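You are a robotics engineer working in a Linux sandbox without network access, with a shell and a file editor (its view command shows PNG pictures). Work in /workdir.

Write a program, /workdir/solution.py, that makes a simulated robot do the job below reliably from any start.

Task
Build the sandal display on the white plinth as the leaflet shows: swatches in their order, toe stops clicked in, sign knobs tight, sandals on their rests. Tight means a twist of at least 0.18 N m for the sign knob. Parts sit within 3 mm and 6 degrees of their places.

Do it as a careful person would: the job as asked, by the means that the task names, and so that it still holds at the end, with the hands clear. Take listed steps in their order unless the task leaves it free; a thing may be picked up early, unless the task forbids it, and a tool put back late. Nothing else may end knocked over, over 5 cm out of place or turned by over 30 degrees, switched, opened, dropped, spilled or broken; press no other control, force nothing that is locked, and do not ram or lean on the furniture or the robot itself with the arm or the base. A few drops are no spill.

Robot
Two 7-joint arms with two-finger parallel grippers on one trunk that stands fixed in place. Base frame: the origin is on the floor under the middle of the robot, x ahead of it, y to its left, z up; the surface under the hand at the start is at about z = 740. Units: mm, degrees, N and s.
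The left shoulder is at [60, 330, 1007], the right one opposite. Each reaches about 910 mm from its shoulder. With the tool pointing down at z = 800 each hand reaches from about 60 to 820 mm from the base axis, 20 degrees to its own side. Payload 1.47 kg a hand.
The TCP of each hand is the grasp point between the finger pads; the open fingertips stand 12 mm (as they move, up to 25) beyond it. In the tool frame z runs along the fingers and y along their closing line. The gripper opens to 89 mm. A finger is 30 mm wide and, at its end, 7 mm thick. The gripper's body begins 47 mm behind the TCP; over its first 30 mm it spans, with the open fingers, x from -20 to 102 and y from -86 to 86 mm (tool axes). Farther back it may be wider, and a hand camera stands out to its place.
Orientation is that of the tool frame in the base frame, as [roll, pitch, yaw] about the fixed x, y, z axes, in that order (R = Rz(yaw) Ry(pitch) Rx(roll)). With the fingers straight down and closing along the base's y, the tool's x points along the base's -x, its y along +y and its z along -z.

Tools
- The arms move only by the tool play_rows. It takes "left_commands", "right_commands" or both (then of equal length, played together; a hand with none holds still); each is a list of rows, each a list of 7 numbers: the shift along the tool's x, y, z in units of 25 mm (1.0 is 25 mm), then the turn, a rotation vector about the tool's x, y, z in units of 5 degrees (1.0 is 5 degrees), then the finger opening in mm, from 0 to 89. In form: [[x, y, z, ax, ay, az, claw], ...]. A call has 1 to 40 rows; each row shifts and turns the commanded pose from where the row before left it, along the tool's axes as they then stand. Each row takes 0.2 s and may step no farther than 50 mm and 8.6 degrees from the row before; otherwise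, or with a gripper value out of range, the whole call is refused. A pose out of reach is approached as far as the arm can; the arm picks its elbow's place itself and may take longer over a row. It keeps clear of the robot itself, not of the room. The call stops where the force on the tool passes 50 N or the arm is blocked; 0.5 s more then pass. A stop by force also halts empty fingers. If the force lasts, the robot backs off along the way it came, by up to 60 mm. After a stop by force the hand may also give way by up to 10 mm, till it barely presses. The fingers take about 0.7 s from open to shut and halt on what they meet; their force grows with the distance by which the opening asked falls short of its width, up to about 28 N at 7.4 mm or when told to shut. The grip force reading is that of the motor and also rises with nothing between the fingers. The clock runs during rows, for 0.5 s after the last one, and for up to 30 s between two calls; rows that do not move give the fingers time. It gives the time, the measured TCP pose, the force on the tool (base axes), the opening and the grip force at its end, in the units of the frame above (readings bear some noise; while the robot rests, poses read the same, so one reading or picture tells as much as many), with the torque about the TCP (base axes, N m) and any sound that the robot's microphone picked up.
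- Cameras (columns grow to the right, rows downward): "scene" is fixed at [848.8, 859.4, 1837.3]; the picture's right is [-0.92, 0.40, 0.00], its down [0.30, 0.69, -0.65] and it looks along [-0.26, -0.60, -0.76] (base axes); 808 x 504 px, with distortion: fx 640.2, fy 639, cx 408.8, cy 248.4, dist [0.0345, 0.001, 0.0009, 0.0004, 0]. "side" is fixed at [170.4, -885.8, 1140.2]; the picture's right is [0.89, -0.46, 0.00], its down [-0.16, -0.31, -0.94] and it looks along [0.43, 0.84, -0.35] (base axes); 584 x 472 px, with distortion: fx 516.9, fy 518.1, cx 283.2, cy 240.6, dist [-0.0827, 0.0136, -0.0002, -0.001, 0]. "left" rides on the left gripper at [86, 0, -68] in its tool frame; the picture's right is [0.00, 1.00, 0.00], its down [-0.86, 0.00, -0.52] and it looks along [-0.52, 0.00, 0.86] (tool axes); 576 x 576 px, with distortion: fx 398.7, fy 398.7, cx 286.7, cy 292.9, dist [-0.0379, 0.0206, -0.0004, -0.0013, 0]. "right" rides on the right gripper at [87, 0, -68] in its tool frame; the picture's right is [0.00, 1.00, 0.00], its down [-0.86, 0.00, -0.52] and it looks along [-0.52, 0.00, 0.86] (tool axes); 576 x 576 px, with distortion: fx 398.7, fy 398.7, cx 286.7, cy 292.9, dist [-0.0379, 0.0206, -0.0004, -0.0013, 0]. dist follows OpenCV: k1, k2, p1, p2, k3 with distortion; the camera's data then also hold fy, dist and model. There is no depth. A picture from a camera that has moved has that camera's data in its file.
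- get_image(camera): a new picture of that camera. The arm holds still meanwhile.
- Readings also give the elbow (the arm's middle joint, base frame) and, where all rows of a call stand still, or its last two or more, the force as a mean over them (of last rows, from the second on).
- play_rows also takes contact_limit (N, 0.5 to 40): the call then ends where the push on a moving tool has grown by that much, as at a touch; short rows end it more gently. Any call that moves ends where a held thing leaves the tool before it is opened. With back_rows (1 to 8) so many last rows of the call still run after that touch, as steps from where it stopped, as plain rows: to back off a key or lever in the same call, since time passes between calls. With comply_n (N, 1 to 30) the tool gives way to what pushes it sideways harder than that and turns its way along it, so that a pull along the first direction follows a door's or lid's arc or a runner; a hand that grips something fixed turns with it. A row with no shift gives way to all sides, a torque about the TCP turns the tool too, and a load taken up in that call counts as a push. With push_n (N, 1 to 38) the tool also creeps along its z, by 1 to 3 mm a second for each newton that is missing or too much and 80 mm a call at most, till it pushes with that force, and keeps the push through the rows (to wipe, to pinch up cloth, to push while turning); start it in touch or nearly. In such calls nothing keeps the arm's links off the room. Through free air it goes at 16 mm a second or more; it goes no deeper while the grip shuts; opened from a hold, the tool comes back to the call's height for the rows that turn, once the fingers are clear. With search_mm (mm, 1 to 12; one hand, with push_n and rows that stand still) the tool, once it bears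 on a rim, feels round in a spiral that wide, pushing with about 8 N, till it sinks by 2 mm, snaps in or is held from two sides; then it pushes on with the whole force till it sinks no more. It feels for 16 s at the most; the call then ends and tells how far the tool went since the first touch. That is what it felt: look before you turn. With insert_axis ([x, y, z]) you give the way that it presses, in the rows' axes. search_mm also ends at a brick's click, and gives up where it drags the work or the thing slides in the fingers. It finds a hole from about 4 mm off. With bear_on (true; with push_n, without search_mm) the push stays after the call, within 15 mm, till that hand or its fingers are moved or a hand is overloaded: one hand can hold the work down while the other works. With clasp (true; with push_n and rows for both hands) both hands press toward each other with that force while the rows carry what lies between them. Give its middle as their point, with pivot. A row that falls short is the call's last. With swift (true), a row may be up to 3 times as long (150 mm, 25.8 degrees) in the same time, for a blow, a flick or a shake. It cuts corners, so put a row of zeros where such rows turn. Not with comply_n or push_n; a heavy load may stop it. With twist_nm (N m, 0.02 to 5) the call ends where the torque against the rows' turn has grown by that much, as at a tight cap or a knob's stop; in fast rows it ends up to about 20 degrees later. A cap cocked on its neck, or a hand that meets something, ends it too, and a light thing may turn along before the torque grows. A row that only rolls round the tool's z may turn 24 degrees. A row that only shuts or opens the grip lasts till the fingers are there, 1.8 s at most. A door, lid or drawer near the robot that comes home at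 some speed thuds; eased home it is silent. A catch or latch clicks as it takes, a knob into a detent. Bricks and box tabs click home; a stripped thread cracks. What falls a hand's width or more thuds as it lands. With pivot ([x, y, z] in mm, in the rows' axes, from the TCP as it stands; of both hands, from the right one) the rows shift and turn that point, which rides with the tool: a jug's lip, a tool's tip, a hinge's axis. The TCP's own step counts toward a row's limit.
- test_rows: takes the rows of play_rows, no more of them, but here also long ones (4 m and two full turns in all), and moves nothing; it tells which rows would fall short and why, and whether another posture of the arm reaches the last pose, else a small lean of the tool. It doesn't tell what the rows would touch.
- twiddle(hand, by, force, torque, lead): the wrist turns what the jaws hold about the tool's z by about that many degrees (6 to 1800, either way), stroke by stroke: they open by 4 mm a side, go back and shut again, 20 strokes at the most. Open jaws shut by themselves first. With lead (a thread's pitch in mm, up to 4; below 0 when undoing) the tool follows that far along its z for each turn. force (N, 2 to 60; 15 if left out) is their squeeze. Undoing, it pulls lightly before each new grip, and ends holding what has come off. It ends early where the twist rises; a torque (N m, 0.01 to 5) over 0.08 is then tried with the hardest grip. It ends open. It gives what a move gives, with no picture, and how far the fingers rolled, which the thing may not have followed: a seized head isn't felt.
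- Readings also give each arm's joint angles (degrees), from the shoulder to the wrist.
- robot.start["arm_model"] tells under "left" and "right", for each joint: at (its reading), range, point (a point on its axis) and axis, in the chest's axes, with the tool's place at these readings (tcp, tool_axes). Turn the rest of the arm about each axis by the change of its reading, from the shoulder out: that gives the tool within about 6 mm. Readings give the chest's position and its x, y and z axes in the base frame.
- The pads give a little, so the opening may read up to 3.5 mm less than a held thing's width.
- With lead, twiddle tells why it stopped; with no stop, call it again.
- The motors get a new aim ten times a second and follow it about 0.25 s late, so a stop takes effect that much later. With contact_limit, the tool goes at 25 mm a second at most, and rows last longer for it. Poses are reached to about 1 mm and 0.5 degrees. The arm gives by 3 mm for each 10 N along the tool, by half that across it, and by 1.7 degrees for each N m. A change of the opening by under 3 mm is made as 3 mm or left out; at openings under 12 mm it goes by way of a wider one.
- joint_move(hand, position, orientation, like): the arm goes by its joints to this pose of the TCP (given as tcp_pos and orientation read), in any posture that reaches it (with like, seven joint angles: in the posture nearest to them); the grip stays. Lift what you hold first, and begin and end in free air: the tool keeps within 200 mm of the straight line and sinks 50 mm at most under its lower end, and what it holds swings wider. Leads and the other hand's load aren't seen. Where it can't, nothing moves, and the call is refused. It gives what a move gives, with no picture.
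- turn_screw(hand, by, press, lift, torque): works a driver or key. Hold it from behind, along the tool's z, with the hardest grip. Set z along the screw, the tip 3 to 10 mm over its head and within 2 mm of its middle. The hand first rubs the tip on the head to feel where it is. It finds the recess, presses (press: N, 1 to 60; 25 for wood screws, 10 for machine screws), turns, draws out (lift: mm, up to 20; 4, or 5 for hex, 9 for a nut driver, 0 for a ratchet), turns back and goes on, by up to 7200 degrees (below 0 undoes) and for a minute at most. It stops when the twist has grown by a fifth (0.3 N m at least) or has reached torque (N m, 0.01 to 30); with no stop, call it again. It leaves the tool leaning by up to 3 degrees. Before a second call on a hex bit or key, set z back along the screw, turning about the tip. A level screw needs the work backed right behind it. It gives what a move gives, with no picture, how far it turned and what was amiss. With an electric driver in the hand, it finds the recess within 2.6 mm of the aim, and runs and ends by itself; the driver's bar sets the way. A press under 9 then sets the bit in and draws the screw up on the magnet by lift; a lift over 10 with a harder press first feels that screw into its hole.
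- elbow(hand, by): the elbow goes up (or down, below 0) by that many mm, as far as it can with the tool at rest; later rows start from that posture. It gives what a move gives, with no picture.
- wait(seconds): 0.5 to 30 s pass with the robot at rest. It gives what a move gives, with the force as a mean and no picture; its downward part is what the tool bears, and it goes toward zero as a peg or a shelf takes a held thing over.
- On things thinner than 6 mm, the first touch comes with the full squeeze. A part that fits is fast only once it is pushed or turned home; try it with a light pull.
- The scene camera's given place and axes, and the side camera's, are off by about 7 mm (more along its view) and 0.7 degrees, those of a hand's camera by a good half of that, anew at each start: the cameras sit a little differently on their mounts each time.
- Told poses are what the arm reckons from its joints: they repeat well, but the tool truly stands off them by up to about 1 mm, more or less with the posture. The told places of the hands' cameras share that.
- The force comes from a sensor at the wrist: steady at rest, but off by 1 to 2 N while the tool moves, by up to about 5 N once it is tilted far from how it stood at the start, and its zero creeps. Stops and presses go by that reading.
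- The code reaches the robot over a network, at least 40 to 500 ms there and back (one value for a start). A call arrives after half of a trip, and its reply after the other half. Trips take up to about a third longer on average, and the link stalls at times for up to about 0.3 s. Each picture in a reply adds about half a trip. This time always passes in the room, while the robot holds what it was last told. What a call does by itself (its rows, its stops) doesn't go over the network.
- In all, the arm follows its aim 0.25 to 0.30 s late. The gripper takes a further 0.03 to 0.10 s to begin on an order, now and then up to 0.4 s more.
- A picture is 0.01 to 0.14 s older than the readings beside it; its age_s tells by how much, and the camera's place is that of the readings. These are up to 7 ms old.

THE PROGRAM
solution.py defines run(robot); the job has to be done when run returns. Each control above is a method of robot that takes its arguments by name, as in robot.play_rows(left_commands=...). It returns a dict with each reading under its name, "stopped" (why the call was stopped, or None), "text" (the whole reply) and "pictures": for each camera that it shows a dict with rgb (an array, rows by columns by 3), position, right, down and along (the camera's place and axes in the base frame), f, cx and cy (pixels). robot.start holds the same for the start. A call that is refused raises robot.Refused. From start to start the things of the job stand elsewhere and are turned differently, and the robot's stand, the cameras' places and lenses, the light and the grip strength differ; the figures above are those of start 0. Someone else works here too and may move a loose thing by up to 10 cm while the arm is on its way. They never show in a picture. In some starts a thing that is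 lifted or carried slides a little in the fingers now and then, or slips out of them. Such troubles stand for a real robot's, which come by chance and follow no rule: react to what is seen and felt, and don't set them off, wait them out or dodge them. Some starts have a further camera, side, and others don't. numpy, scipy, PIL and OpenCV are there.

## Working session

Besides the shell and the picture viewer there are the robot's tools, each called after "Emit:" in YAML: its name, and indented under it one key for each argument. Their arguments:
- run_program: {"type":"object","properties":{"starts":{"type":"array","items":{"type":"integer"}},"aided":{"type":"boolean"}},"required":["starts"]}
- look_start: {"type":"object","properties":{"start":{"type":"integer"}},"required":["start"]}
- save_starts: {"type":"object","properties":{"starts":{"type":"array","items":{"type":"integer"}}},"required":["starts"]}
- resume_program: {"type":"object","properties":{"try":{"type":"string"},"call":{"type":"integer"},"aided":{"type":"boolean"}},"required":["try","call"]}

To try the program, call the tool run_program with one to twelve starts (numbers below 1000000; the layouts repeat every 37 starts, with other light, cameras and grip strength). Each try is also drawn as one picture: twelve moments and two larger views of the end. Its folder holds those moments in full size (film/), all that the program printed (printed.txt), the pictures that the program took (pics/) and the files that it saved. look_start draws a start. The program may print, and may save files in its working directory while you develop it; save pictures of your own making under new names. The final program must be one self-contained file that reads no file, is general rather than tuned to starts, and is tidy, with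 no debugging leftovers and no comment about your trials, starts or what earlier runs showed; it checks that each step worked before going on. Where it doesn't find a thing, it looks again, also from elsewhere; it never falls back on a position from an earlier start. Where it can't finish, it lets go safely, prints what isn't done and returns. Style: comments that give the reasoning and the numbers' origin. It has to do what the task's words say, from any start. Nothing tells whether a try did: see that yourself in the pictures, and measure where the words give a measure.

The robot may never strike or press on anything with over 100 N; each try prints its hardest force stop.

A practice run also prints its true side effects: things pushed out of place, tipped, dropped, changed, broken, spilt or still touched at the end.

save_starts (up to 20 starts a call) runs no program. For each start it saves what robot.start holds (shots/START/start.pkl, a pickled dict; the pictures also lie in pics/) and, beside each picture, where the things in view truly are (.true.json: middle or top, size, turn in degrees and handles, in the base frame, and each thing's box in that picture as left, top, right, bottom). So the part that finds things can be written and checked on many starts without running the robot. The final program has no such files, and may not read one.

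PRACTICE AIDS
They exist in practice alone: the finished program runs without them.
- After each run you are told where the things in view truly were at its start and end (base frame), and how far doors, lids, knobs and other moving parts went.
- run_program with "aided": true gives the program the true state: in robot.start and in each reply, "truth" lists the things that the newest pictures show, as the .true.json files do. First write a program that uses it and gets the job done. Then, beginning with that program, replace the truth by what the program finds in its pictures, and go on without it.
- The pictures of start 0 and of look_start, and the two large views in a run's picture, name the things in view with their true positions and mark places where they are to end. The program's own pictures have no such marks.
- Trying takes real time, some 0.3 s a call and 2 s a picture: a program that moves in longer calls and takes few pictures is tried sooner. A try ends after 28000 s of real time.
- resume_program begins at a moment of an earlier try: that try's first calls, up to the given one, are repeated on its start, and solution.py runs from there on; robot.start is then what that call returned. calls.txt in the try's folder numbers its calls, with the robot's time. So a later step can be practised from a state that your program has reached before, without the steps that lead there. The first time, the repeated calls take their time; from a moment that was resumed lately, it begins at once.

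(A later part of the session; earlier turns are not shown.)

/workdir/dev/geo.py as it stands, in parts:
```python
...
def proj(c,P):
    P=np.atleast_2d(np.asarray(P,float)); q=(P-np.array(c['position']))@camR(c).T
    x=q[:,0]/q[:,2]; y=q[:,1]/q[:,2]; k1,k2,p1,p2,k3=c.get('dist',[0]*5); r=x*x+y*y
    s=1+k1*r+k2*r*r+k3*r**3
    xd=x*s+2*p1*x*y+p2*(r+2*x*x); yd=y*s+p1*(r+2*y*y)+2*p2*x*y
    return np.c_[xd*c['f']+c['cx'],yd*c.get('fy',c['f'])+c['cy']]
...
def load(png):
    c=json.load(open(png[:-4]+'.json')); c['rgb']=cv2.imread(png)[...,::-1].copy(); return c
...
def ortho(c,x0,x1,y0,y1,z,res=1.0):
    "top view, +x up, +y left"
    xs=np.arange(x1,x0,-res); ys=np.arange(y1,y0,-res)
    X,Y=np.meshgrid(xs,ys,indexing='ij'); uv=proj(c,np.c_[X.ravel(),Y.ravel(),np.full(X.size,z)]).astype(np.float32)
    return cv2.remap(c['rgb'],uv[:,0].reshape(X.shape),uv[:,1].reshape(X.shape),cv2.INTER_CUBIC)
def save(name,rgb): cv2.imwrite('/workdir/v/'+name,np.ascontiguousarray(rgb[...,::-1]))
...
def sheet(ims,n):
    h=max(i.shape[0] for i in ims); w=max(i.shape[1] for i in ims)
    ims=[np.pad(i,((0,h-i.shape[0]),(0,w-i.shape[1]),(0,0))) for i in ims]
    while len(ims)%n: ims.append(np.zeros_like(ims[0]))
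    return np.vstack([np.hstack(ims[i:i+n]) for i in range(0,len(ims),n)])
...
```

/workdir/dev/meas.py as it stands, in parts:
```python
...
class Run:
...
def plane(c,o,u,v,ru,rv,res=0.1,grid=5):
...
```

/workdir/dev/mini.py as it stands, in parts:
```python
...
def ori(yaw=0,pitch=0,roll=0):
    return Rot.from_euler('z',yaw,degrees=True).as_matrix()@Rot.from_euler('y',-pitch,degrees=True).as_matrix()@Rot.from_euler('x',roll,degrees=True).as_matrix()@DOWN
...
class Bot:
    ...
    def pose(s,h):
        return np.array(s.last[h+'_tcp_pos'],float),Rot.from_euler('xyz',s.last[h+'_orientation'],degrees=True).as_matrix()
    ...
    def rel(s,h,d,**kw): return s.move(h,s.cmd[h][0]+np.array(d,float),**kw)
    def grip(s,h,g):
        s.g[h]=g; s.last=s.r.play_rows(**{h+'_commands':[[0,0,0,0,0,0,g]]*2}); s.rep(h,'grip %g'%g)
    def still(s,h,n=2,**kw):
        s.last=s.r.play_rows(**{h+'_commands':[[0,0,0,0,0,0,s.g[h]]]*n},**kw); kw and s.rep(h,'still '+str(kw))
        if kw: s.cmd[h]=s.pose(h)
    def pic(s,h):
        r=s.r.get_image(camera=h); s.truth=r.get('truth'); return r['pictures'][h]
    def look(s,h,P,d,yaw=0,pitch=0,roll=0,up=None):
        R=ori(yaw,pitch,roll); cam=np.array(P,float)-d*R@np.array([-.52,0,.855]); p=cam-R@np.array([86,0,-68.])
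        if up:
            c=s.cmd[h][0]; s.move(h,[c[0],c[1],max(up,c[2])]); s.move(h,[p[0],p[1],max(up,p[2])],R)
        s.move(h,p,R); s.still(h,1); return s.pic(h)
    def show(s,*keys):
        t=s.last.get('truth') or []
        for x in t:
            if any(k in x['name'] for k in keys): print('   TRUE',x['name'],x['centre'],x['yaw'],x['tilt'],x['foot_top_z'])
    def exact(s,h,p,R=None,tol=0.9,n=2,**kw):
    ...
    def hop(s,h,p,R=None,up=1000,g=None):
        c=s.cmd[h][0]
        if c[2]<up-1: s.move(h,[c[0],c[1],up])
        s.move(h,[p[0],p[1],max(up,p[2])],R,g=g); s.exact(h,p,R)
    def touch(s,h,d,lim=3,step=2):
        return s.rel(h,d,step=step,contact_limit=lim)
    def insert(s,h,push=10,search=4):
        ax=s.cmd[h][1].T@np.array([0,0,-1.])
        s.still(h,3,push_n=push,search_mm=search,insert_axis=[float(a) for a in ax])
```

```bash
cd /workdir/dev; python3 - <<'E'
from meas import *
r=Run('005')
def side(c,y,x0,x1,z0,z1,res): return plane(c,[0,y,0],[1,0,0],[0,0,1],(x0,x1),(z0,z1),res,10)
a=side(r(50),320,380,650,740,830,0.17)
b=side(r(176),-303,380,650,740,830,0.17)
c=side(r(80),293,380,650,740,830,0.17)
save('a.png',sheet([b,c],1))
def sweep(ns,x,y,rad,zs):
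    cs=[r(n) for n in ns]; out=[]
    for z in zs:
        G=[]
        for c in cs:
            g=cv2.cvtColor(ortho(c,x-rad,x+rad,y-rad,y+rad,z,0.3),cv2.COLOR_RGB2GRAY).astype(np.float32); g=np.log(g+10)
            m=cv2.GaussianBlur(g,(0,0),1); m-=m.mean(); G.append(m/np.linalg.norm(m))
        out.append(np.linalg.norm(sum(G))/len(G))
    return zs[np.argmax(out)],round(max(out),2)
print(sweep([50,56,74,80],550,320,14,np.arange(780,810,.25)),sweep([50,68,74,80],408,320,9,np.arange(755,780,.25)))
print(sweep([147,153,170,176],550,-330,14,np.arange(780,810,.25)),sweep([147,164,170,176],408,-330,9,np.arange(755,780,.25)))
E
```

```text
(np.float64(789.25), np.float32(0.99)) (np.float64(761.75), np.float32(0.99))
(np.float64(788.5), np.float32(0.98)) (np.float64(761.0), np.float32(0.98))
```

View /workdir/v/a.png

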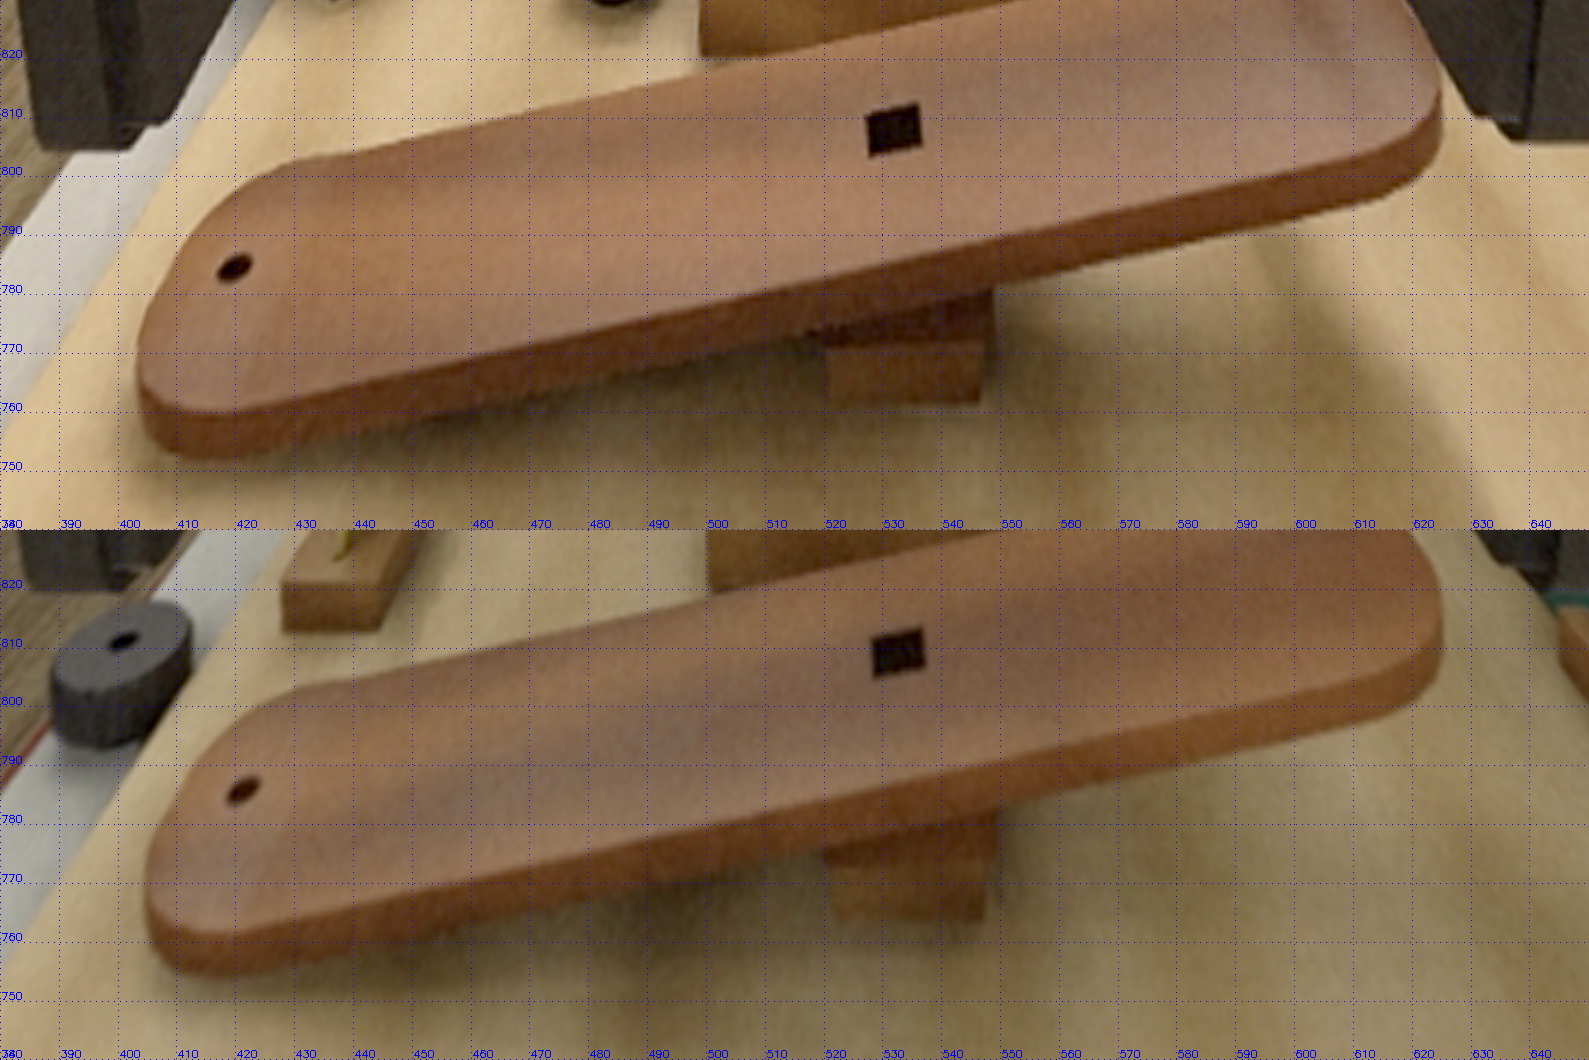

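```bash
cd /workdir/dev; python3 - <<'E'
from meas import *
r=Run('005')
a=np.radians(12.6); u=[np.cos(a),0,np.sin(a)]
ims=[plane(r(50),[533.5,320,789],u,[0,1,0],(-150,112),(-35,35),0.17,10),plane(r(147),[533.5,-330,788.5],u,[0,1,0],(-150,112),(-35,35),0.17,10)]
def sweep(ns,x,y,rad,zs):
    cs=[r(n) for n in ns]; out=[]
    for z in zs:
        G=[]
        for c in cs:
            g=cv2.cvtColor(ortho(c,x-rad,x+rad,y-rad,y+rad,z,0.3),cv2.COLOR_RGB2GRAY).astype(np.float32); g=np.log(g+10)
            m=cv2.GaussianBlur(g,(0,0),1)-cv2.GaussianBlur(g,(0,0),6); m-=m.mean(); G.append(m/np.linalg.norm(m))
        out.append(np.linalg.norm(sum(G))/len(G))
    return float(zs[np.argmax(out)]),round(float(max(out)),2)
print('heel',sweep([50,74,80,4],605,216,16,np.arange(750,775,.25)),'toe',sweep([50,74,80,4,36],420,216,14,np.arange(750,775,.25)))
print('knob',sweep([147,164,170,176],470,-420,10,np.arange(755,780,.25)),'holder',sweep([147,164,176],380,-443,10,np.arange(765,790,.25)))
ims+= [plane(r(50),[515,216,760],[1,0,0],[0,1,0],(-125,137),(-50,50),0.17,10)]
save('a.png',sheet(ims,1))
E
```

```text
heel (764.75, 0.89) toe (760.25, 0.79)
knob (766.5, 0.86) holder (773.75, 0.94)
```

View /workdir/v/a.png

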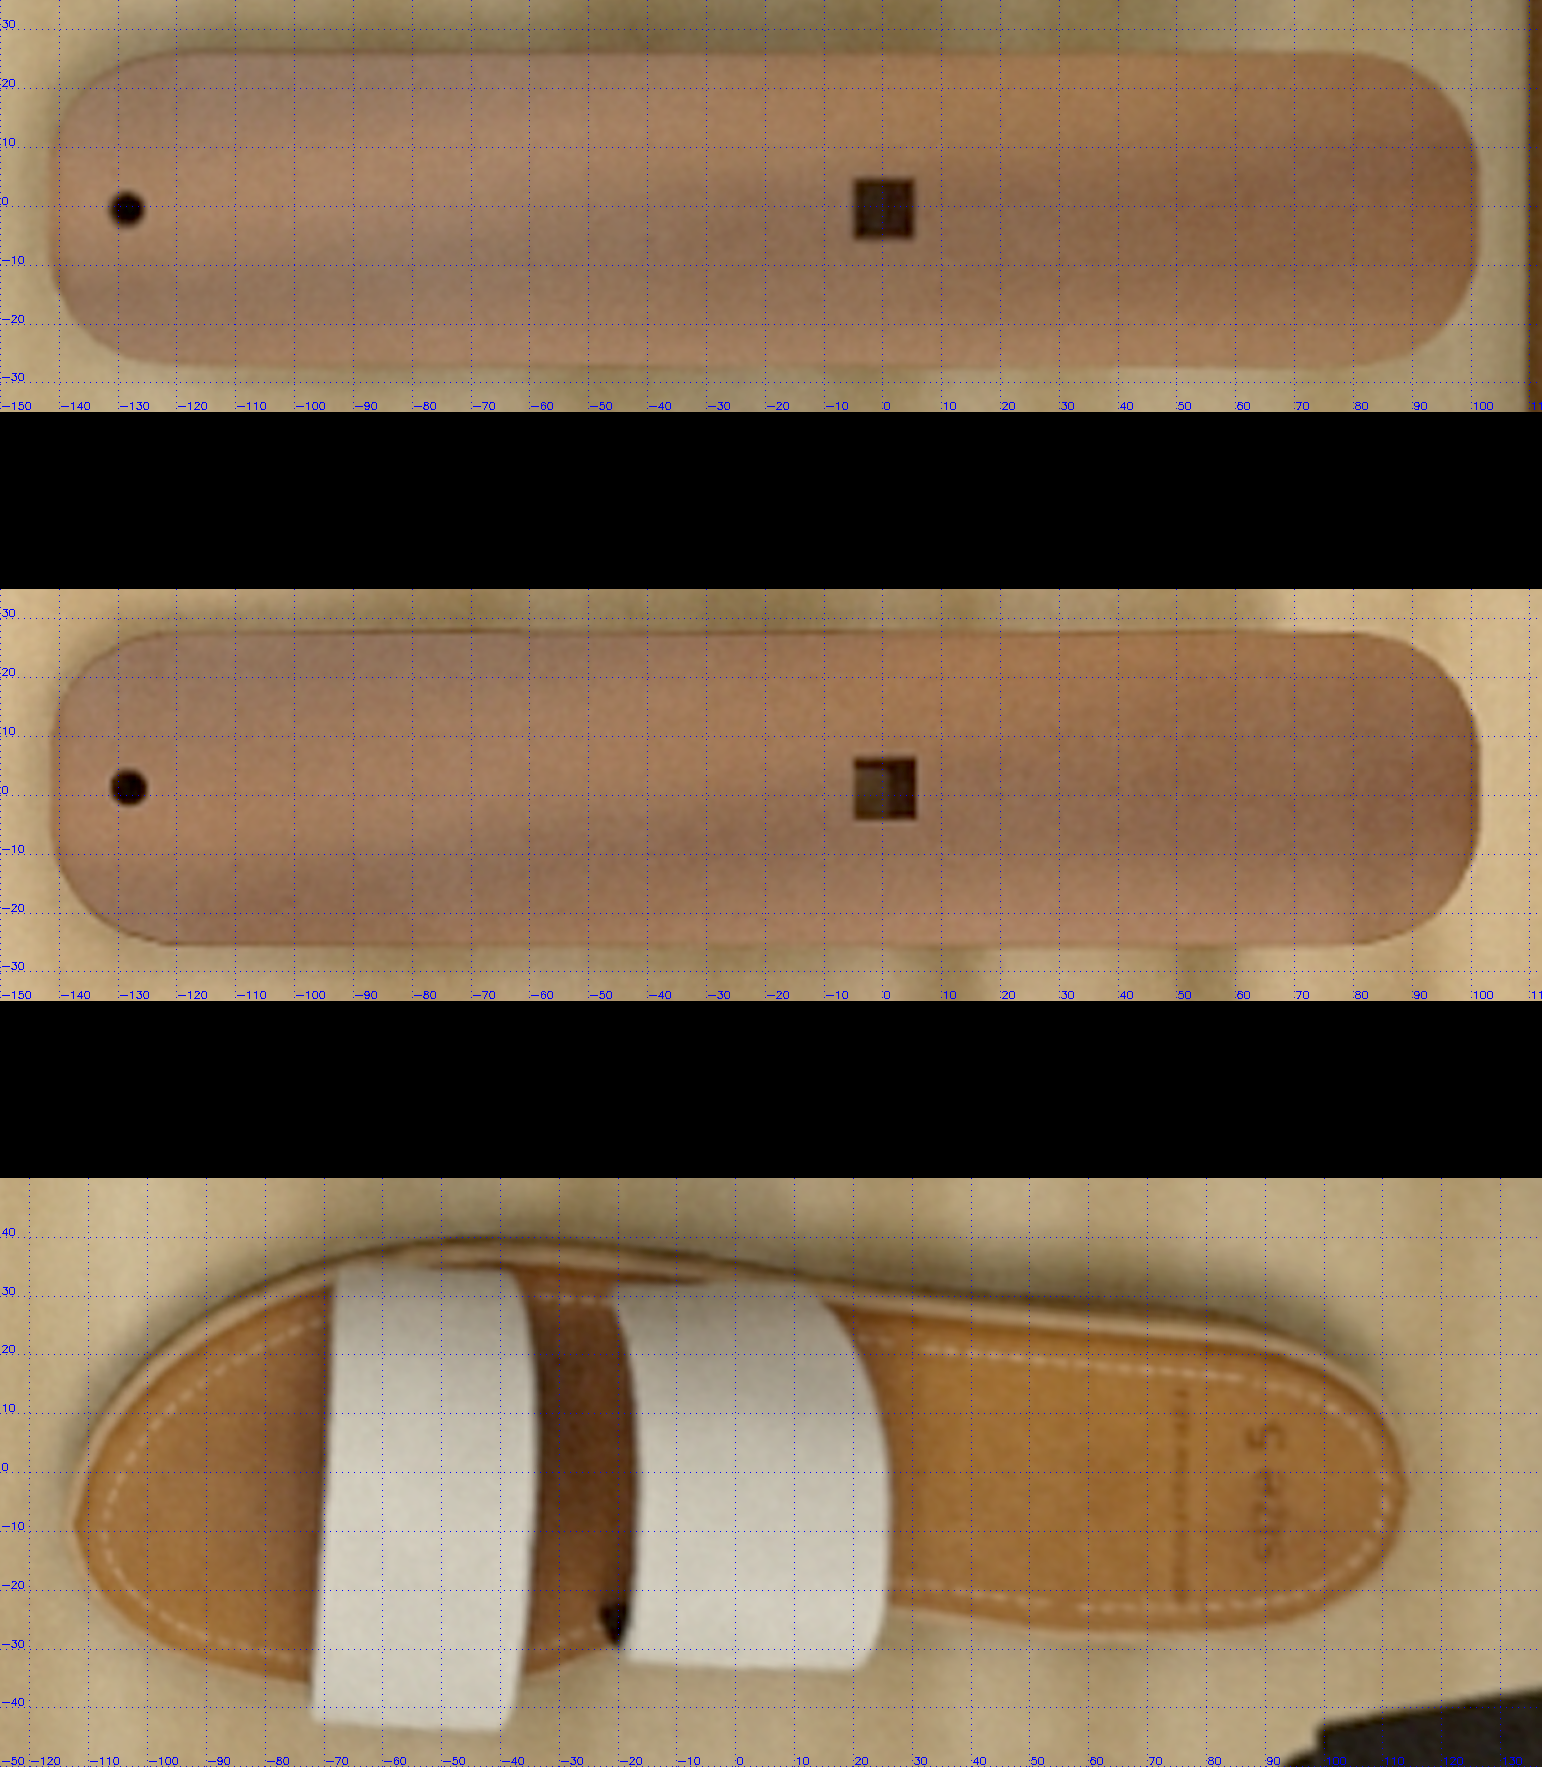

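```bash
cd /workdir/dev; awk '$2>86 && $2<92' ../runs/008_start0/calls.txt; sed -i "s/s.rep(h,'still '+str(kw))/s.rep(h,'still '+str({k:v for k,v in kw.items() if k!='insert_axis'}))/" mini.py; cat mini.py > ../solution.py; cat >> ../solution.py <<'E'
def run(robot):
    b=Bot(robot); b.g={'left':40,'right':40}
    for h,y,ys,top in (('left',320,45,0),('right',-330,-55,30)):
        o='left' if h=='right' else 'right'
        b.hop(o,[400,430 if o=='left' else -430,1050],ori(),1000)
        b.hop(h,[540,y,850],ori(0,3.5),1000,g=75); b.exact(h,[540,y,800],step=10); b.grip(h,0); b.rel(h,[0,0,40],step=10)
        b.hop(h,[552.2,ys,885+top],ori(),1000); b.pic(h)
        b.touch(h,[0,0,-35],4); b.show('rest')
        if b.pose(h)[0][2]>860+top: b.insert(h); b.show('rest')
        b.grip(h,75); b.rel(h,[0,0,60]); b.pic(h); b.show('rest','post')
    h='right'
    for P,d,yaw,pitch in (([420,-55,830],200,0,-20),([420,-55,830],200,0,15),([420,45,800],200,0,-20),([500,-55,830],260,-90,-20),([500,-55,830],260,20,0)):
        b.look(h,P,d,yaw,pitch)
    b.hop(h,[400,-430,1050],ori(),1000); b.pic('side')
E
```

```text
45 86.9 s play_rows
46 88.0 s play_rows
47 88.1 s get_image
48 89.0 s play_rows
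49 89.8 s play_rows
50 90.7 s play_rows
```

Emit:
resume_program:
  try: "008_start0"
  call: 47
  aided: true

```text
start 0: the program ran to its end; ended at 172 s after 66 calls; force stops 0; side effects: none; picture: runs/009_start0/film.png
truly, at the start (base frame, mm): yellow leather swatch middle [748.0, -318.0, 756.0], turned -67.0 degrees; black leather swatch middle [697.0, -458.0, 756.0], turned -175.0 degrees; green leather swatch middle [729.0, -259.0, 761.0], turned 122.0 degrees; red leather swatch middle [661.0, -412.0, 761.0], turned -15.0 degrees; blue leather swatch middle [680.0, -236.0, 761.0], turned 175.0 degrees; ticket holder middle [380.0, -443.0, 762.0], turned -142.0 degrees; display ticket middle [403.0, 402.0, 773.0], turned -90.0 degrees; short post middle [565.0, 405.0, 787.0], turned 90.0 degrees; shoe rest middle [514.0, 320.0, 781.0], turned -180.0 degrees; sign pole middle [620.0, 405.0, 853.0], turned 90.0 degrees; chalk two-strap sandal middle [515.0, 216.0, 774.0], turned -180.0 degrees; long post middle [565.0, -415.0, 802.0], turned 90.0 degrees; shoe rest middle [514.0, -330.0, 781.0], turned -180.0 degrees; sign pole middle [620.0, -415.0, 853.0], turned 90.0 degrees; chalk two-strap sandal middle [515.0, -225.0, 774.0], turned -180.0 degrees; display sign middle [703.0, 300.0, 777.0], turned -90.0 degrees
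truly, at the end (base frame, mm): yellow leather swatch middle [749.0, -318.0, 756.0], turned -66.0 degrees; black leather swatch middle [697.0, -458.0, 756.0], turned -174.0 degrees; green leather swatch middle [729.0, -259.0, 761.0], turned 122.0 degrees; red leather swatch middle [661.0, -412.0, 761.0], turned -15.0 degrees; blue leather swatch middle [680.0, -236.0, 761.0], turned 175.0 degrees; ticket holder middle [380.0, -443.0, 762.0], turned -142.0 degrees; display ticket middle [403.0, 402.0, 773.0], turned -90.0 degrees; short post middle [544.0, 45.0, 802.0], turned 90.0 degrees; shoe rest middle [522.0, 45.0, 839.0], turned -180.0 degrees; sign pole middle [620.0, 405.0, 853.0], turned 90.0 degrees; chalk two-strap sandal middle [515.0, 216.0, 774.0], turned -180.0 degrees; long post middle [544.0, -55.0, 817.0], turned 90.0 degrees; shoe rest middle [521.0, -54.0, 869.0], turned -180.0 degrees; sign pole middle [620.0, -415.0, 853.0], turned 90.0 degrees; chalk two-strap sandal middle [515.0, -225.0, 774.0], turned -180.0 degrees; display sign middle [703.0, 300.0, 777.0], turned -90.0 degrees
l grip 0 at [539.8, 319.6, 799.9] [180.0, 3.7, -179.9] F [0.0, 0.3, 0.0] T [0.01, -0.02, -0.01] w 54.0 t 100.5  
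l to [552.2  45.  850. ] at [552.7, 44.9, 857.8] [-179.8, 0.0, -179.9] F [-0.3, -0.2, 0.2] T [0.09, -0.01, 0.0] w 54.0 t 113.1  17 (left hand): the force on the tool changed by as much as was asked; the  
   TRUE shoe rest [526.0, 45.0, 840.0] -180.0 0 [817.0, 864.0]
   TRUE shoe rest [514.0, -330.0, 781.0] -180.0 4 [749.0, 812.0]
l grip 75 at [552.7, 44.9, 857.8] [-179.8, 0.0, -179.9] F [0.0, -0.3, -0.3] T [0.04, -0.02, 0.0] w 74.4 t 114.4  
   TRUE short post [544.0, 45.0, 802.0] 90.0 2 [765.0, 839.0]
   TRUE shoe rest [522.0, 45.0, 839.0] -180.0 5 [805.0, 873.0]
   TRUE long post [545.0, -55.0, 816.0] 90.0 0 [765.0, 868.0]
   TRUE shoe rest [514.0, -330.0, 781.0] -180.0 4 [749.0, 812.0]
r grip 0 at [540.0, -330.3, 800.2] [-179.8, 3.4, 179.9] F [0.0, 0.1, 0.1] T [0.0, 0.0, 0.01] w 54.0 t 130.3  
r to [552.2 -55.  880. ] at [552.5, -54.2, 887.8] [180.0, -0.1, -179.8] F [-0.3, 0.1, 0.4] T [-0.03, -0.01, 0.01] w 54.0 t 145.1  18 (right hand): the force on the tool changed by as much as was asked; the 
   TRUE shoe rest [522.0, 45.0, 839.0] -180.0 5 [805.0, 873.0]
   TRUE shoe rest [525.0, -54.0, 870.0] -180.0 0 [846.0, 894.0]
r grip 75 at [552.4, -54.1, 887.8] [-179.7, 0.4, -179.8] F [-0.1, 0.2, 0.1] T [-0.02, -0.02, 0.02] w 74.4 t 146.6  
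   TRUE short post [544.0, 45.0, 802.0] 90.0 2 [765.0, 839.0]
   TRUE shoe rest [522.0, 45.0, 839.0] -180.0 5 [805.0, 873.0]
   TRUE long post [544.0, -55.0, 817.0] 90.0 2 [765.0, 868.0]
   TRUE shoe rest [521.0, -54.0, 869.0] -180.0 5 [835.0, 903.0]
```

```bash
cd /workdir/runs/009*; sed -e 's/T \[[^]]*\]//' printed.txt | cut -c1-260 | grep -v "514.0, -330.0, 781\|514.0, 320.0, 781" | head -70; tail -1 calls.txt; ls pics/*.png | xargs -n1 basename | tr '\n' ' '
```

```text
l grip 0 at [539.8, 319.6, 799.9] [180.0, 3.7, -179.9] F [0.0, 0.3, 0.0]  w 54.0 t 100.5  
l to [552.2  45.  850. ] at [552.7, 44.9, 857.8] [-179.8, 0.0, -179.9] F [-0.3, -0.2, 0.2]  w 54.0 t 113.1  17 (left hand): the force on the tool changed by as much as was asked; the  
   TRUE shoe rest [526.0, 45.0, 840.0] -180.0 0 [817.0, 864.0]
l grip 75 at [552.7, 44.9, 857.8] [-179.8, 0.0, -179.9] F [0.0, -0.3, -0.3]  w 74.4 t 114.4  
   TRUE short post [544.0, 45.0, 802.0] 90.0 2 [765.0, 839.0]
   TRUE shoe rest [522.0, 45.0, 839.0] -180.0 5 [805.0, 873.0]
   TRUE long post [545.0, -55.0, 816.0] 90.0 0 [765.0, 868.0]
r grip 0 at [540.0, -330.3, 800.2] [-179.8, 3.4, 179.9] F [0.0, 0.1, 0.1]  w 54.0 t 130.3  
r to [552.2 -55.  880. ] at [552.5, -54.2, 887.8] [180.0, -0.1, -179.8] F [-0.3, 0.1, 0.4]  w 54.0 t 145.1  18 (right hand): the force on the tool changed by as much as was asked; the 
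   TRUE shoe rest [522.0, 45.0, 839.0] -180.0 5 [805.0, 873.0]
   TRUE shoe rest [525.0, -54.0, 870.0] -180.0 0 [846.0, 894.0]
r grip 75 at [552.4, -54.1, 887.8] [-179.7, 0.4, -179.8] F [-0.1, 0.2, 0.1]  w 74.4 t 146.6  
   TRUE short post [544.0, 45.0, 802.0] 90.0 2 [765.0, 839.0]
   TRUE shoe rest [522.0, 45.0, 839.0] -180.0 5 [805.0, 873.0]
   TRUE long post [544.0, -55.0, 817.0] 90.0 2 [765.0, 868.0]
   TRUE shoe rest [521.0, -54.0, 869.0] -180.0 5 [835.0, 903.0]
113 171.7 s get_image
059_left.png 080_left.png 085_left.png 107_right.png 112_right.png 115_right.png 119_right.png 122_right.png 125_right.png 129_right.png 136_side.png 
```

```bash
cd /workdir/dev; cat >> meas.py <<'E'
def sweep(r,ns,x,y,rad,zs):
    cs=[r(n) for n in ns]; out=[]
    for z in zs:
        G=[]
        for c in cs:
            g=cv2.cvtColor(ortho(c,x-rad,x+rad,y-rad,y+rad,z,0.3),cv2.COLOR_RGB2GRAY).astype(np.float32); g=np.log(g+10)
            m=cv2.GaussianBlur(g,(0,0),1); m-=m.mean(); G.append(m/np.linalg.norm(m))
        out.append(np.linalg.norm(sum(G))/len(G))
    return float(zs[np.argmax(out)]),round(float(max(out)),2)
def dark(c,P,w=14):
    u=proj(c,P)[0]; x,y=int(u[0]),int(u[1]); g=c['rgb'][y-w:y+w,x-w:x+w].astype(float).sum(2); t=(g.min()+np.median(g))/2
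    m=np.clip(t-g,0,None)>0; ys,xs=np.nonzero(m); return np.array([xs.mean()+x-w,ys.mean()+y-w])
E
python3 - <<'E'
from meas import *
r=Run('009','005')
print(tri([(r(n),dark(r(n),[417,-54,845],18)) for n in (115,119,125,129)]))
print(tri([(r(n),dark(r(n),[540,-54,876],22)) for n in (125,129,119)]))
print(tri([(r(n),dark(r(n),[417,45,815],18)) for n in (115,122,129)]))
E
cat mini.py > ../solution.py; cat >> ../solution.py <<'E'
def run(robot):
    b=Bot(robot); b.g={'left':75,'right':75}
    for h,y,ys,top in (('right',-415,-54,30),('left',405,45,0)):
        o='left' if h=='right' else 'right'
        b.hop(o,[400,430 if o=='left' else -430,1050],ori(),1000)
        b.hop(h,[515,y,840],ori(0,0),1000,g=36); b.pic(h); b.exact(h,[515,y,798],step=10); b.grip(h,0); b.rel(h,[0,0,40],step=10); b.pic(h)
        if h=='right': b.hop(h,[260,-740,1095],ori(-117),1095); b.pic('side')
        R=ori(0,-5); ax=R[:,2]; P=np.array([416.3,ys,815.3+top])
        b.hop(h,P-ax*50,R,1000); b.pic(h)
        b.touch(h,ax*25,4); b.show('rest')
        b.still(h,3,push_n=30,search_mm=4); b.show('rest')
        b.grip(h,36); b.rel(h,[0,0,60]); b.pic(h); b.show('rest','post')
    for h,y,ys in (('left',405,113),('right',-415,-123)):
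        o='left' if h=='right' else 'right'
        b.hop(o,[400,430 if o=='left' else -430,1050],ori(),1000)
        R=ori(0,35)
        b.hop(h,[570,y,915],R,1030,g=40); b.pic(h); b.exact(h,[612,y,885],step=10); b.grip(h,0); b.rel(h,[0,0,40],step=10); b.pic(h); b.show('pole')
        b.hop(h,[675,ys,940],R,1030); b.pic(h); b.show('pole')
        b.touch(h,[0,0,-45],4); b.show('pole')
        if b.pose(h)[0][2]>905: b.insert(h); b.show('pole')
        b.grip(h,40); b.rel(h,[-50,0,30]); b.pic(h); b.show('pole')
    b.hop(h,[400,-430,1050],ori(),1000); b.pic('side')
E
```

```text
[416.69287228 -52.81079268 846.35839743]
[540.80660911 -53.88299642 876.81685511]
[417.47732259  45.70488071 816.32165146]
```

Emit:
resume_program:
  try: "009_start0"
  call: 113
  aided: true

```text
start 0: the program ran to its end; ended at 334 s after 110 calls; force stops 0; side effects: display stop long on the floor; picture: runs/010_start0/film.png
truly, at the start (base frame, mm): yellow leather swatch middle [748.0, -318.0, 756.0], turned -67.0 degrees; black leather swatch middle [697.0, -458.0, 756.0], turned -175.0 degrees; green leather swatch middle [729.0, -259.0, 761.0], turned 122.0 degrees; red leather swatch middle [661.0, -412.0, 761.0], turned -15.0 degrees; blue leather swatch middle [680.0, -236.0, 761.0], turned 175.0 degrees; ticket holder middle [380.0, -443.0, 762.0], turned -142.0 degrees; display ticket middle [403.0, 402.0, 773.0], turned -90.0 degrees; short post middle [565.0, 405.0, 787.0], turned 90.0 degrees; shoe rest middle [514.0, 320.0, 781.0], turned -180.0 degrees; sign pole middle [620.0, 405.0, 853.0], turned 90.0 degrees; chalk two-strap sandal middle [515.0, 216.0, 774.0], turned -180.0 degrees; long post middle [565.0, -415.0, 802.0],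 turned 90.0 degrees; shoe rest middle [514.0, -330.0, 781.0], turned -180.0 degrees; sign pole middle [620.0, -415.0, 853.0], turned 90.0 degrees; chalk two-strap sandal middle [515.0, -225.0, 774.0], turned -180.0 degrees; display sign middle [703.0, 300.0, 777.0], turned -90.0 degrees
truly, at the end (base frame, mm): yellow leather swatch middle [749.0, -318.0, 756.0], turned -66.0 degrees; black leather swatch middle [697.0, -458.0, 756.0], turned -174.0 degrees; green leather swatch middle [729.0, -259.0, 761.0], turned 122.0 degrees; red leather swatch middle [661.0, -412.0, 761.0], turned -15.0 degrees; blue leather swatch middle [680.0, -236.0, 761.0], turned 175.0 degrees; ticket holder middle [380.0, -443.0, 762.0], turned -142.0 degrees; display ticket middle [403.0, 402.0, 773.0], turned -90.0 degrees; short post middle [544.0, 45.0, 802.0], turned 90.0 degrees; shoe rest middle [522.0, 45.0, 839.0], turned -180.0 degrees; sign pole middle [684.0, 113.0, 867.0], turned 90.0 degrees; chalk two-strap sandal middle [515.0, 216.0, 774.0], turned -180.0 degrees; long post middle [543.0, -55.0, 817.0], turned 90.0 degrees; shoe rest middle [521.0, -55.0, 869.0], turned -180.0 degrees; sign pole middle [684.0, -123.0, 867.0], turned 90.0 degrees; chalk two-strap sandal middle [515.0, -225.0, 774.0], turned -180.0 degrees; display sign middle [703.0, 300.0, 777.0], turned -90.0 degrees
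2.0] 90.0 2 [765.0, 839.0]
   TRUE shoe rest [522.0, 45.0, 839.0] -180.0 6 [804.0, 875.0]
   TRUE long post [543.0, -55.0, 817.0] 90.0 2 [765.0, 868.0]
   TRUE shoe rest [521.0, -55.0, 869.0] -180.0 5 [835.0, 903.0]
l grip 0 at [612.8, 405.3, 885.5] [-179.9, 35.2, -179.9] F [0.0, 0.2, -0.6] T [-0.04, -0.04, -0.06] w 12.0 t 265.8  
   TRUE sign pole [619.0, 406.0, 893.0] 90.0 0 [791.0, 996.0]
   TRUE sign pole [620.0, -415.0, 853.0] 90.0 0 [751.0, 956.0]
   TRUE sign pole [683.0, 113.0, 908.0] 90.0 0 [805.0, 1010.0]
   TRUE sign pole [620.0, -415.0, 853.0] 90.0 0 [751.0, 956.0]
l to [675. 113. 895.] at [675.2, 113.3, 925.5] [179.9, 35.1, 179.8] F [0.3, 0.0, 0.0] T [0.01, -0.05, -0.03] w 12.0 t 276.9  10 (left hand): the force on the tool changed by as much as was asked; the  
   TRUE sign pole [682.0, 114.0, 893.0] 90.0 0 [791.0, 996.0]
   TRUE sign pole [620.0, -415.0, 853.0] 90.0 0 [751.0, 956.0]
l still {'push_n': 10, 'search_mm': 4} at [678.6, 111.0, 899.0] [179.1, 35.3, 179.4] F [0.2, 0.1, -0.2] T [0.0, -0.04, -0.03] w 12.0 t 292.1  3 (left hand): it sank and bears again, or is held from two sides; the comm ['the left tool went since the first touch: [3.3, -2.1, -26.7]']
   TRUE sign pole [685.0, 112.0, 868.0] 90.0 1 [765.0, 970.0]
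   TRUE sign pole [620.0, -415.0, 853.0] 90.0 0 [751.0, 956.0]
l grip 40 at [678.5, 110.8, 899.0] [179.0, 35.4, 179.4] F [-0.1, 0.0, -0.6] T [-0.03, -0.05, -0.04] w 40.0 t 293.5  
   TRUE sign pole [684.0, 113.0, 867.0] 90.0 0 [765.0, 970.0]
   TRUE sign pole [620.0, -415.0, 853.0] 90.0 0 [751.0, 956.0]
r grip 0 at [612.1, -415.5, 884.8] [-179.7, 35.2, -179.5] F [-0.1, 0.4, 0.3] T [0.04, 0.07, -0.04] w 12.0 t 311.2  
   TRUE sign pole [684.0, 113.0, 867.0] 90.0 0 [765.0, 970.0]
   TRUE sign pole [620.0, -416.0, 894.0] 90.0 0 [792.0, 997.0]
   TRUE sign pole [684.0, 113.0, 867.0] 90.0 0 [765.0, 970.0]
   TRUE sign pole [683.0, -123.0, 908.0] 90.0 0 [806.0, 1011.0]
r to [ 675. -123.  895.] at [675.5, -122.8, 898.9] [-180.0, 35.2, -179.8] F [0.0, 0.1, 0.2] T [0.0, 0.03, -0.04] w 12.0 t 324.9  23 (right hand): the force on the tool changed by as much as was asked; the 
   TRUE sign pole [684.0, 113.0, 867.0] 90.0 0 [765.0, 970.0]
   TRUE sign pole [684.0, -123.0, 867.0] 90.0 0 [765.0, 970.0]
r grip 40 at [675.5, -122.8, 898.9] [-180.0, 35.2, -179.8] F [0.0, 0.2, 0.4] T [0.02, 0.05, -0.04] w 40.0 t 326.4  
   TRUE sign pole [684.0, 113.0, 867.0] 90.0 0 [765.0, 970.0]
   TRUE sign pole [684.0, -123.0, 867.0] 90.0 0 [765.0, 970.0]
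```

```bash
cd /workdir/runs/010*; sed -e 's/T \[[^]]*\]//' printed.txt | cut -c1-260 | head -24; tail -1 calls.txt; ls pics/*.png | xargs -n1 basename | tr '\n' ' '; cd ../../dev;  python3 - <<'E'
from geo import *
fs=sorted(glob.glob('../runs/010*/pics/*.png'))
save('a.png',sheet([cv2.resize(load(f)['rgb'],None,fx=.7,fy=.7,interpolation=cv2.INTER_AREA) for f in (fs[1],fs[2],fs[3],fs[4],fs[7],fs[8],fs[11],fs[-1])],4))
E
```

```text
r grip 0 at [515.2, -414.8, 797.9] [-180.0, 0.0, 180.0] F [0.0, 0.2, 0.1]  w 12.7 t 183.0  
r to [418.5 -54.  870.2] at [419.1, -53.2, 871.8] [-179.9, -4.7, 179.9] F [1.6, -0.2, 2.0]  w 12.7 t 203.8  
   TRUE shoe rest [522.0, 45.0, 839.0] -180.0 5 [805.0, 873.0]
   TRUE shoe rest [519.0, -54.0, 868.0] -180.0 9 [827.0, 909.0]
r still {'push_n': 30, 'search_mm': 4} at [418.6, -51.6, 857.2] [-179.3, -6.2, -179.7] F [-4.9, -1.9, 13.3]  w 12.7 t 208.2  3 (right hand): it sank and bears again, or is held from two sides; the com ['the right tool went since the first touch: [-0.3, 1.9, -1
   TRUE shoe rest [522.0, 45.0, 839.0] -180.0 5 [805.0, 873.0]
   TRUE shoe rest [515.0, -53.0, 866.0] 180.0 15 [813.0, 920.0]
r grip 36 at [417.2, -50.7, 863.4] [-179.2, -6.4, -179.5] F [-2.3, -0.1, 4.5]  w 35.6 t 211.1  
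   TRUE short post [544.0, 45.0, 802.0] 90.0 2 [765.0, 839.0]
   TRUE shoe rest [522.0, 45.0, 839.0] -180.0 5 [805.0, 873.0]
   TRUE long post [543.0, -55.0, 817.0] 90.0 2 [765.0, 868.0]
   TRUE shoe rest [521.0, -55.0, 869.0] -180.0 5 [835.0, 903.0]
l grip 0 at [515.3, 404.5, 798.0] [179.8, 0.0, -179.9] F [0.0, 0.0, -0.4]  w 12.7 t 228.9  
l to [418.5  45.  840.2] at [418.6, 44.9, 841.4] [-179.8, -4.9, -180.0] F [0.9, 0.0, 1.3]  w 12.7 t 243.1  
   TRUE shoe rest [521.0, 45.0, 838.0] -180.0 8 [797.0, 879.0]
   TRUE shoe rest [521.0, -55.0, 869.0] -180.0 5 [835.0, 903.0]
l still {'push_n': 30, 'search_mm': 4} at [419.0, 42.9, 824.1] [179.8, -5.4, -180.0] F [-3.0, 3.0, 12.5]  w 12.7 t 247.6  3 (left hand): it sank and bears again, or is held from two sides; the comm ['the left tool went since the first touch: [0.5, -1.8, -11.4]
   TRUE shoe rest [517.0, 44.0, 836.0] -180.0 16 [780.0, 892.0]
   TRUE shoe rest [521.0, -55.0, 869.0] -180.0 5 [835.0, 903.0]
l grip 36 at [415.4, 40.5, 826.1] [179.7, -5.8, 179.6] F [-6.7, -0.2, 8.8]  w 36.4 t 249.5  
   TRUE short post [544.0, 45.0, 802.0] 90.0 2 [765.0, 839.0]
   TRUE shoe rest [522.0, 45.0, 839.0] -180.0 6 [804.0, 875.0]
   TRUE long post [543.0, -55.0, 817.0] 90.0 2 [765.0, 868.0]
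   TRUE shoe rest [521.0, -55.0, 869.0] -180.0 5 [835.0, 903.0]
223 334.1 s get_image
138_side.png 147_right.png 152_right.png 158_side.png 163_right.png 169_right.png 181_left.png 186_left.png 193_left.png 199_left.png 207_left.png 215_left.png 221_left.png 228_left.png 236_right.png 243_right.png 249_right.png 254_right.png 260_side.png 
```

View /workdir/v/a.png

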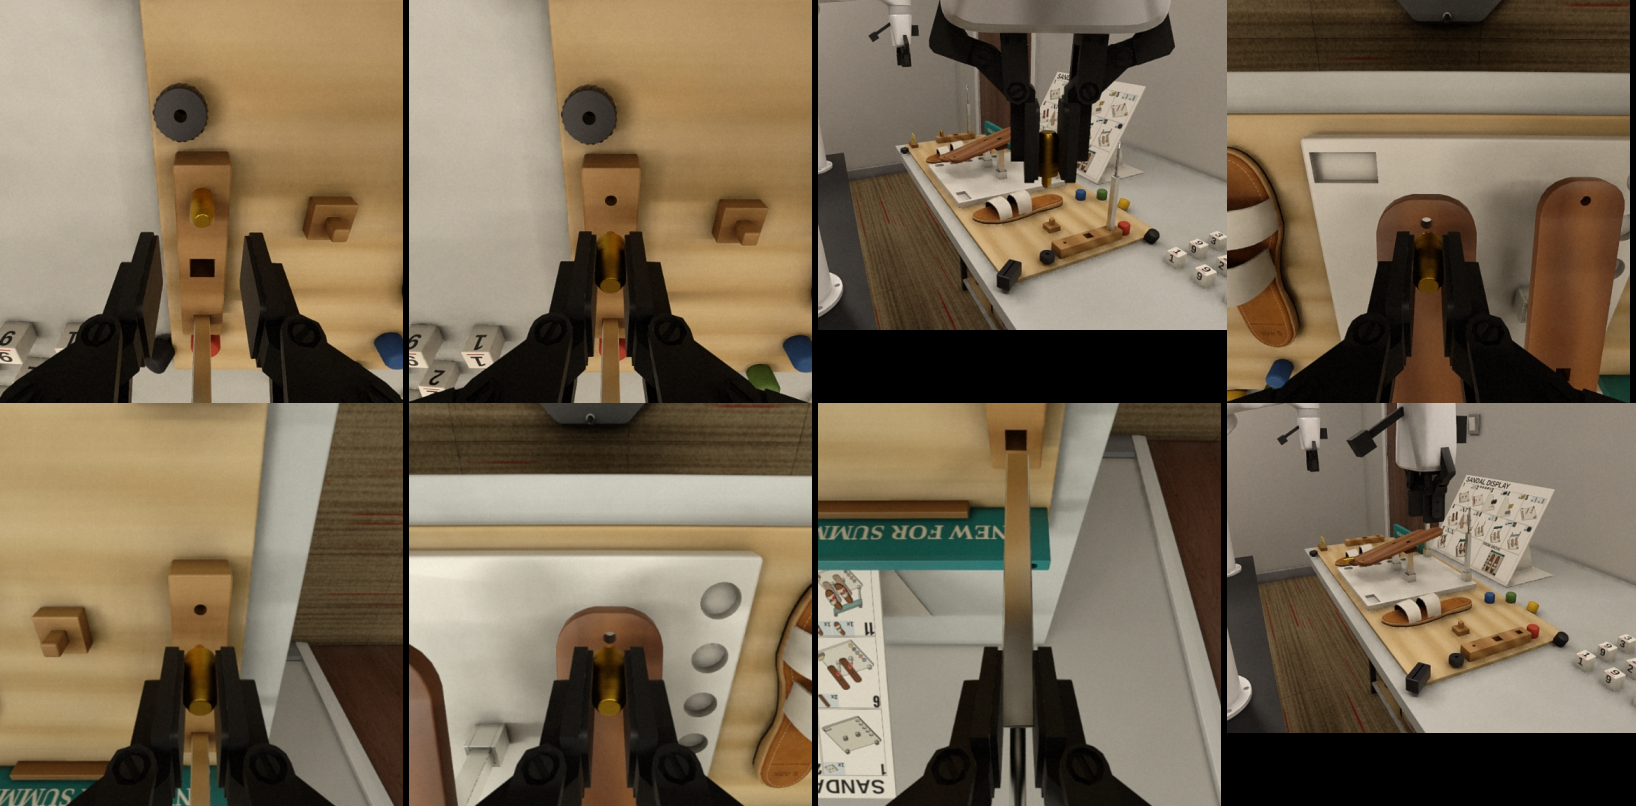

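```bash
cd /workdir/dev; grep -c -i "click\|sound" ../runs/010*/printed.txt; grep -i "push_n': 30" ../runs/010*/printed.txt | cut -c180-; python3 - <<'E'
from geo import *
R=glob.glob('../runs/010*')[0]+'/pics/'
def cr(n,x,y,w,s): return cv2.resize(load(R+n+'.png')['rgb'][y:y+w,x:x+w],None,fx=s,fy=s,interpolation=cv2.INTER_CUBIC)
save('a.png',sheet([cr('158_side',270,160,120,4),cr('199_left',190,160,200,2.4),cr('260_side',130,160,120,4)],3))
E
```

```text
0
 again, or is held from two sides; the com ['the right tool went since the first touch: [-0.3, 1.9, -10.8]']
in, or is held from two sides; the comm ['the left tool went since the first touch: [0.5, -1.8, -11.4]']
```

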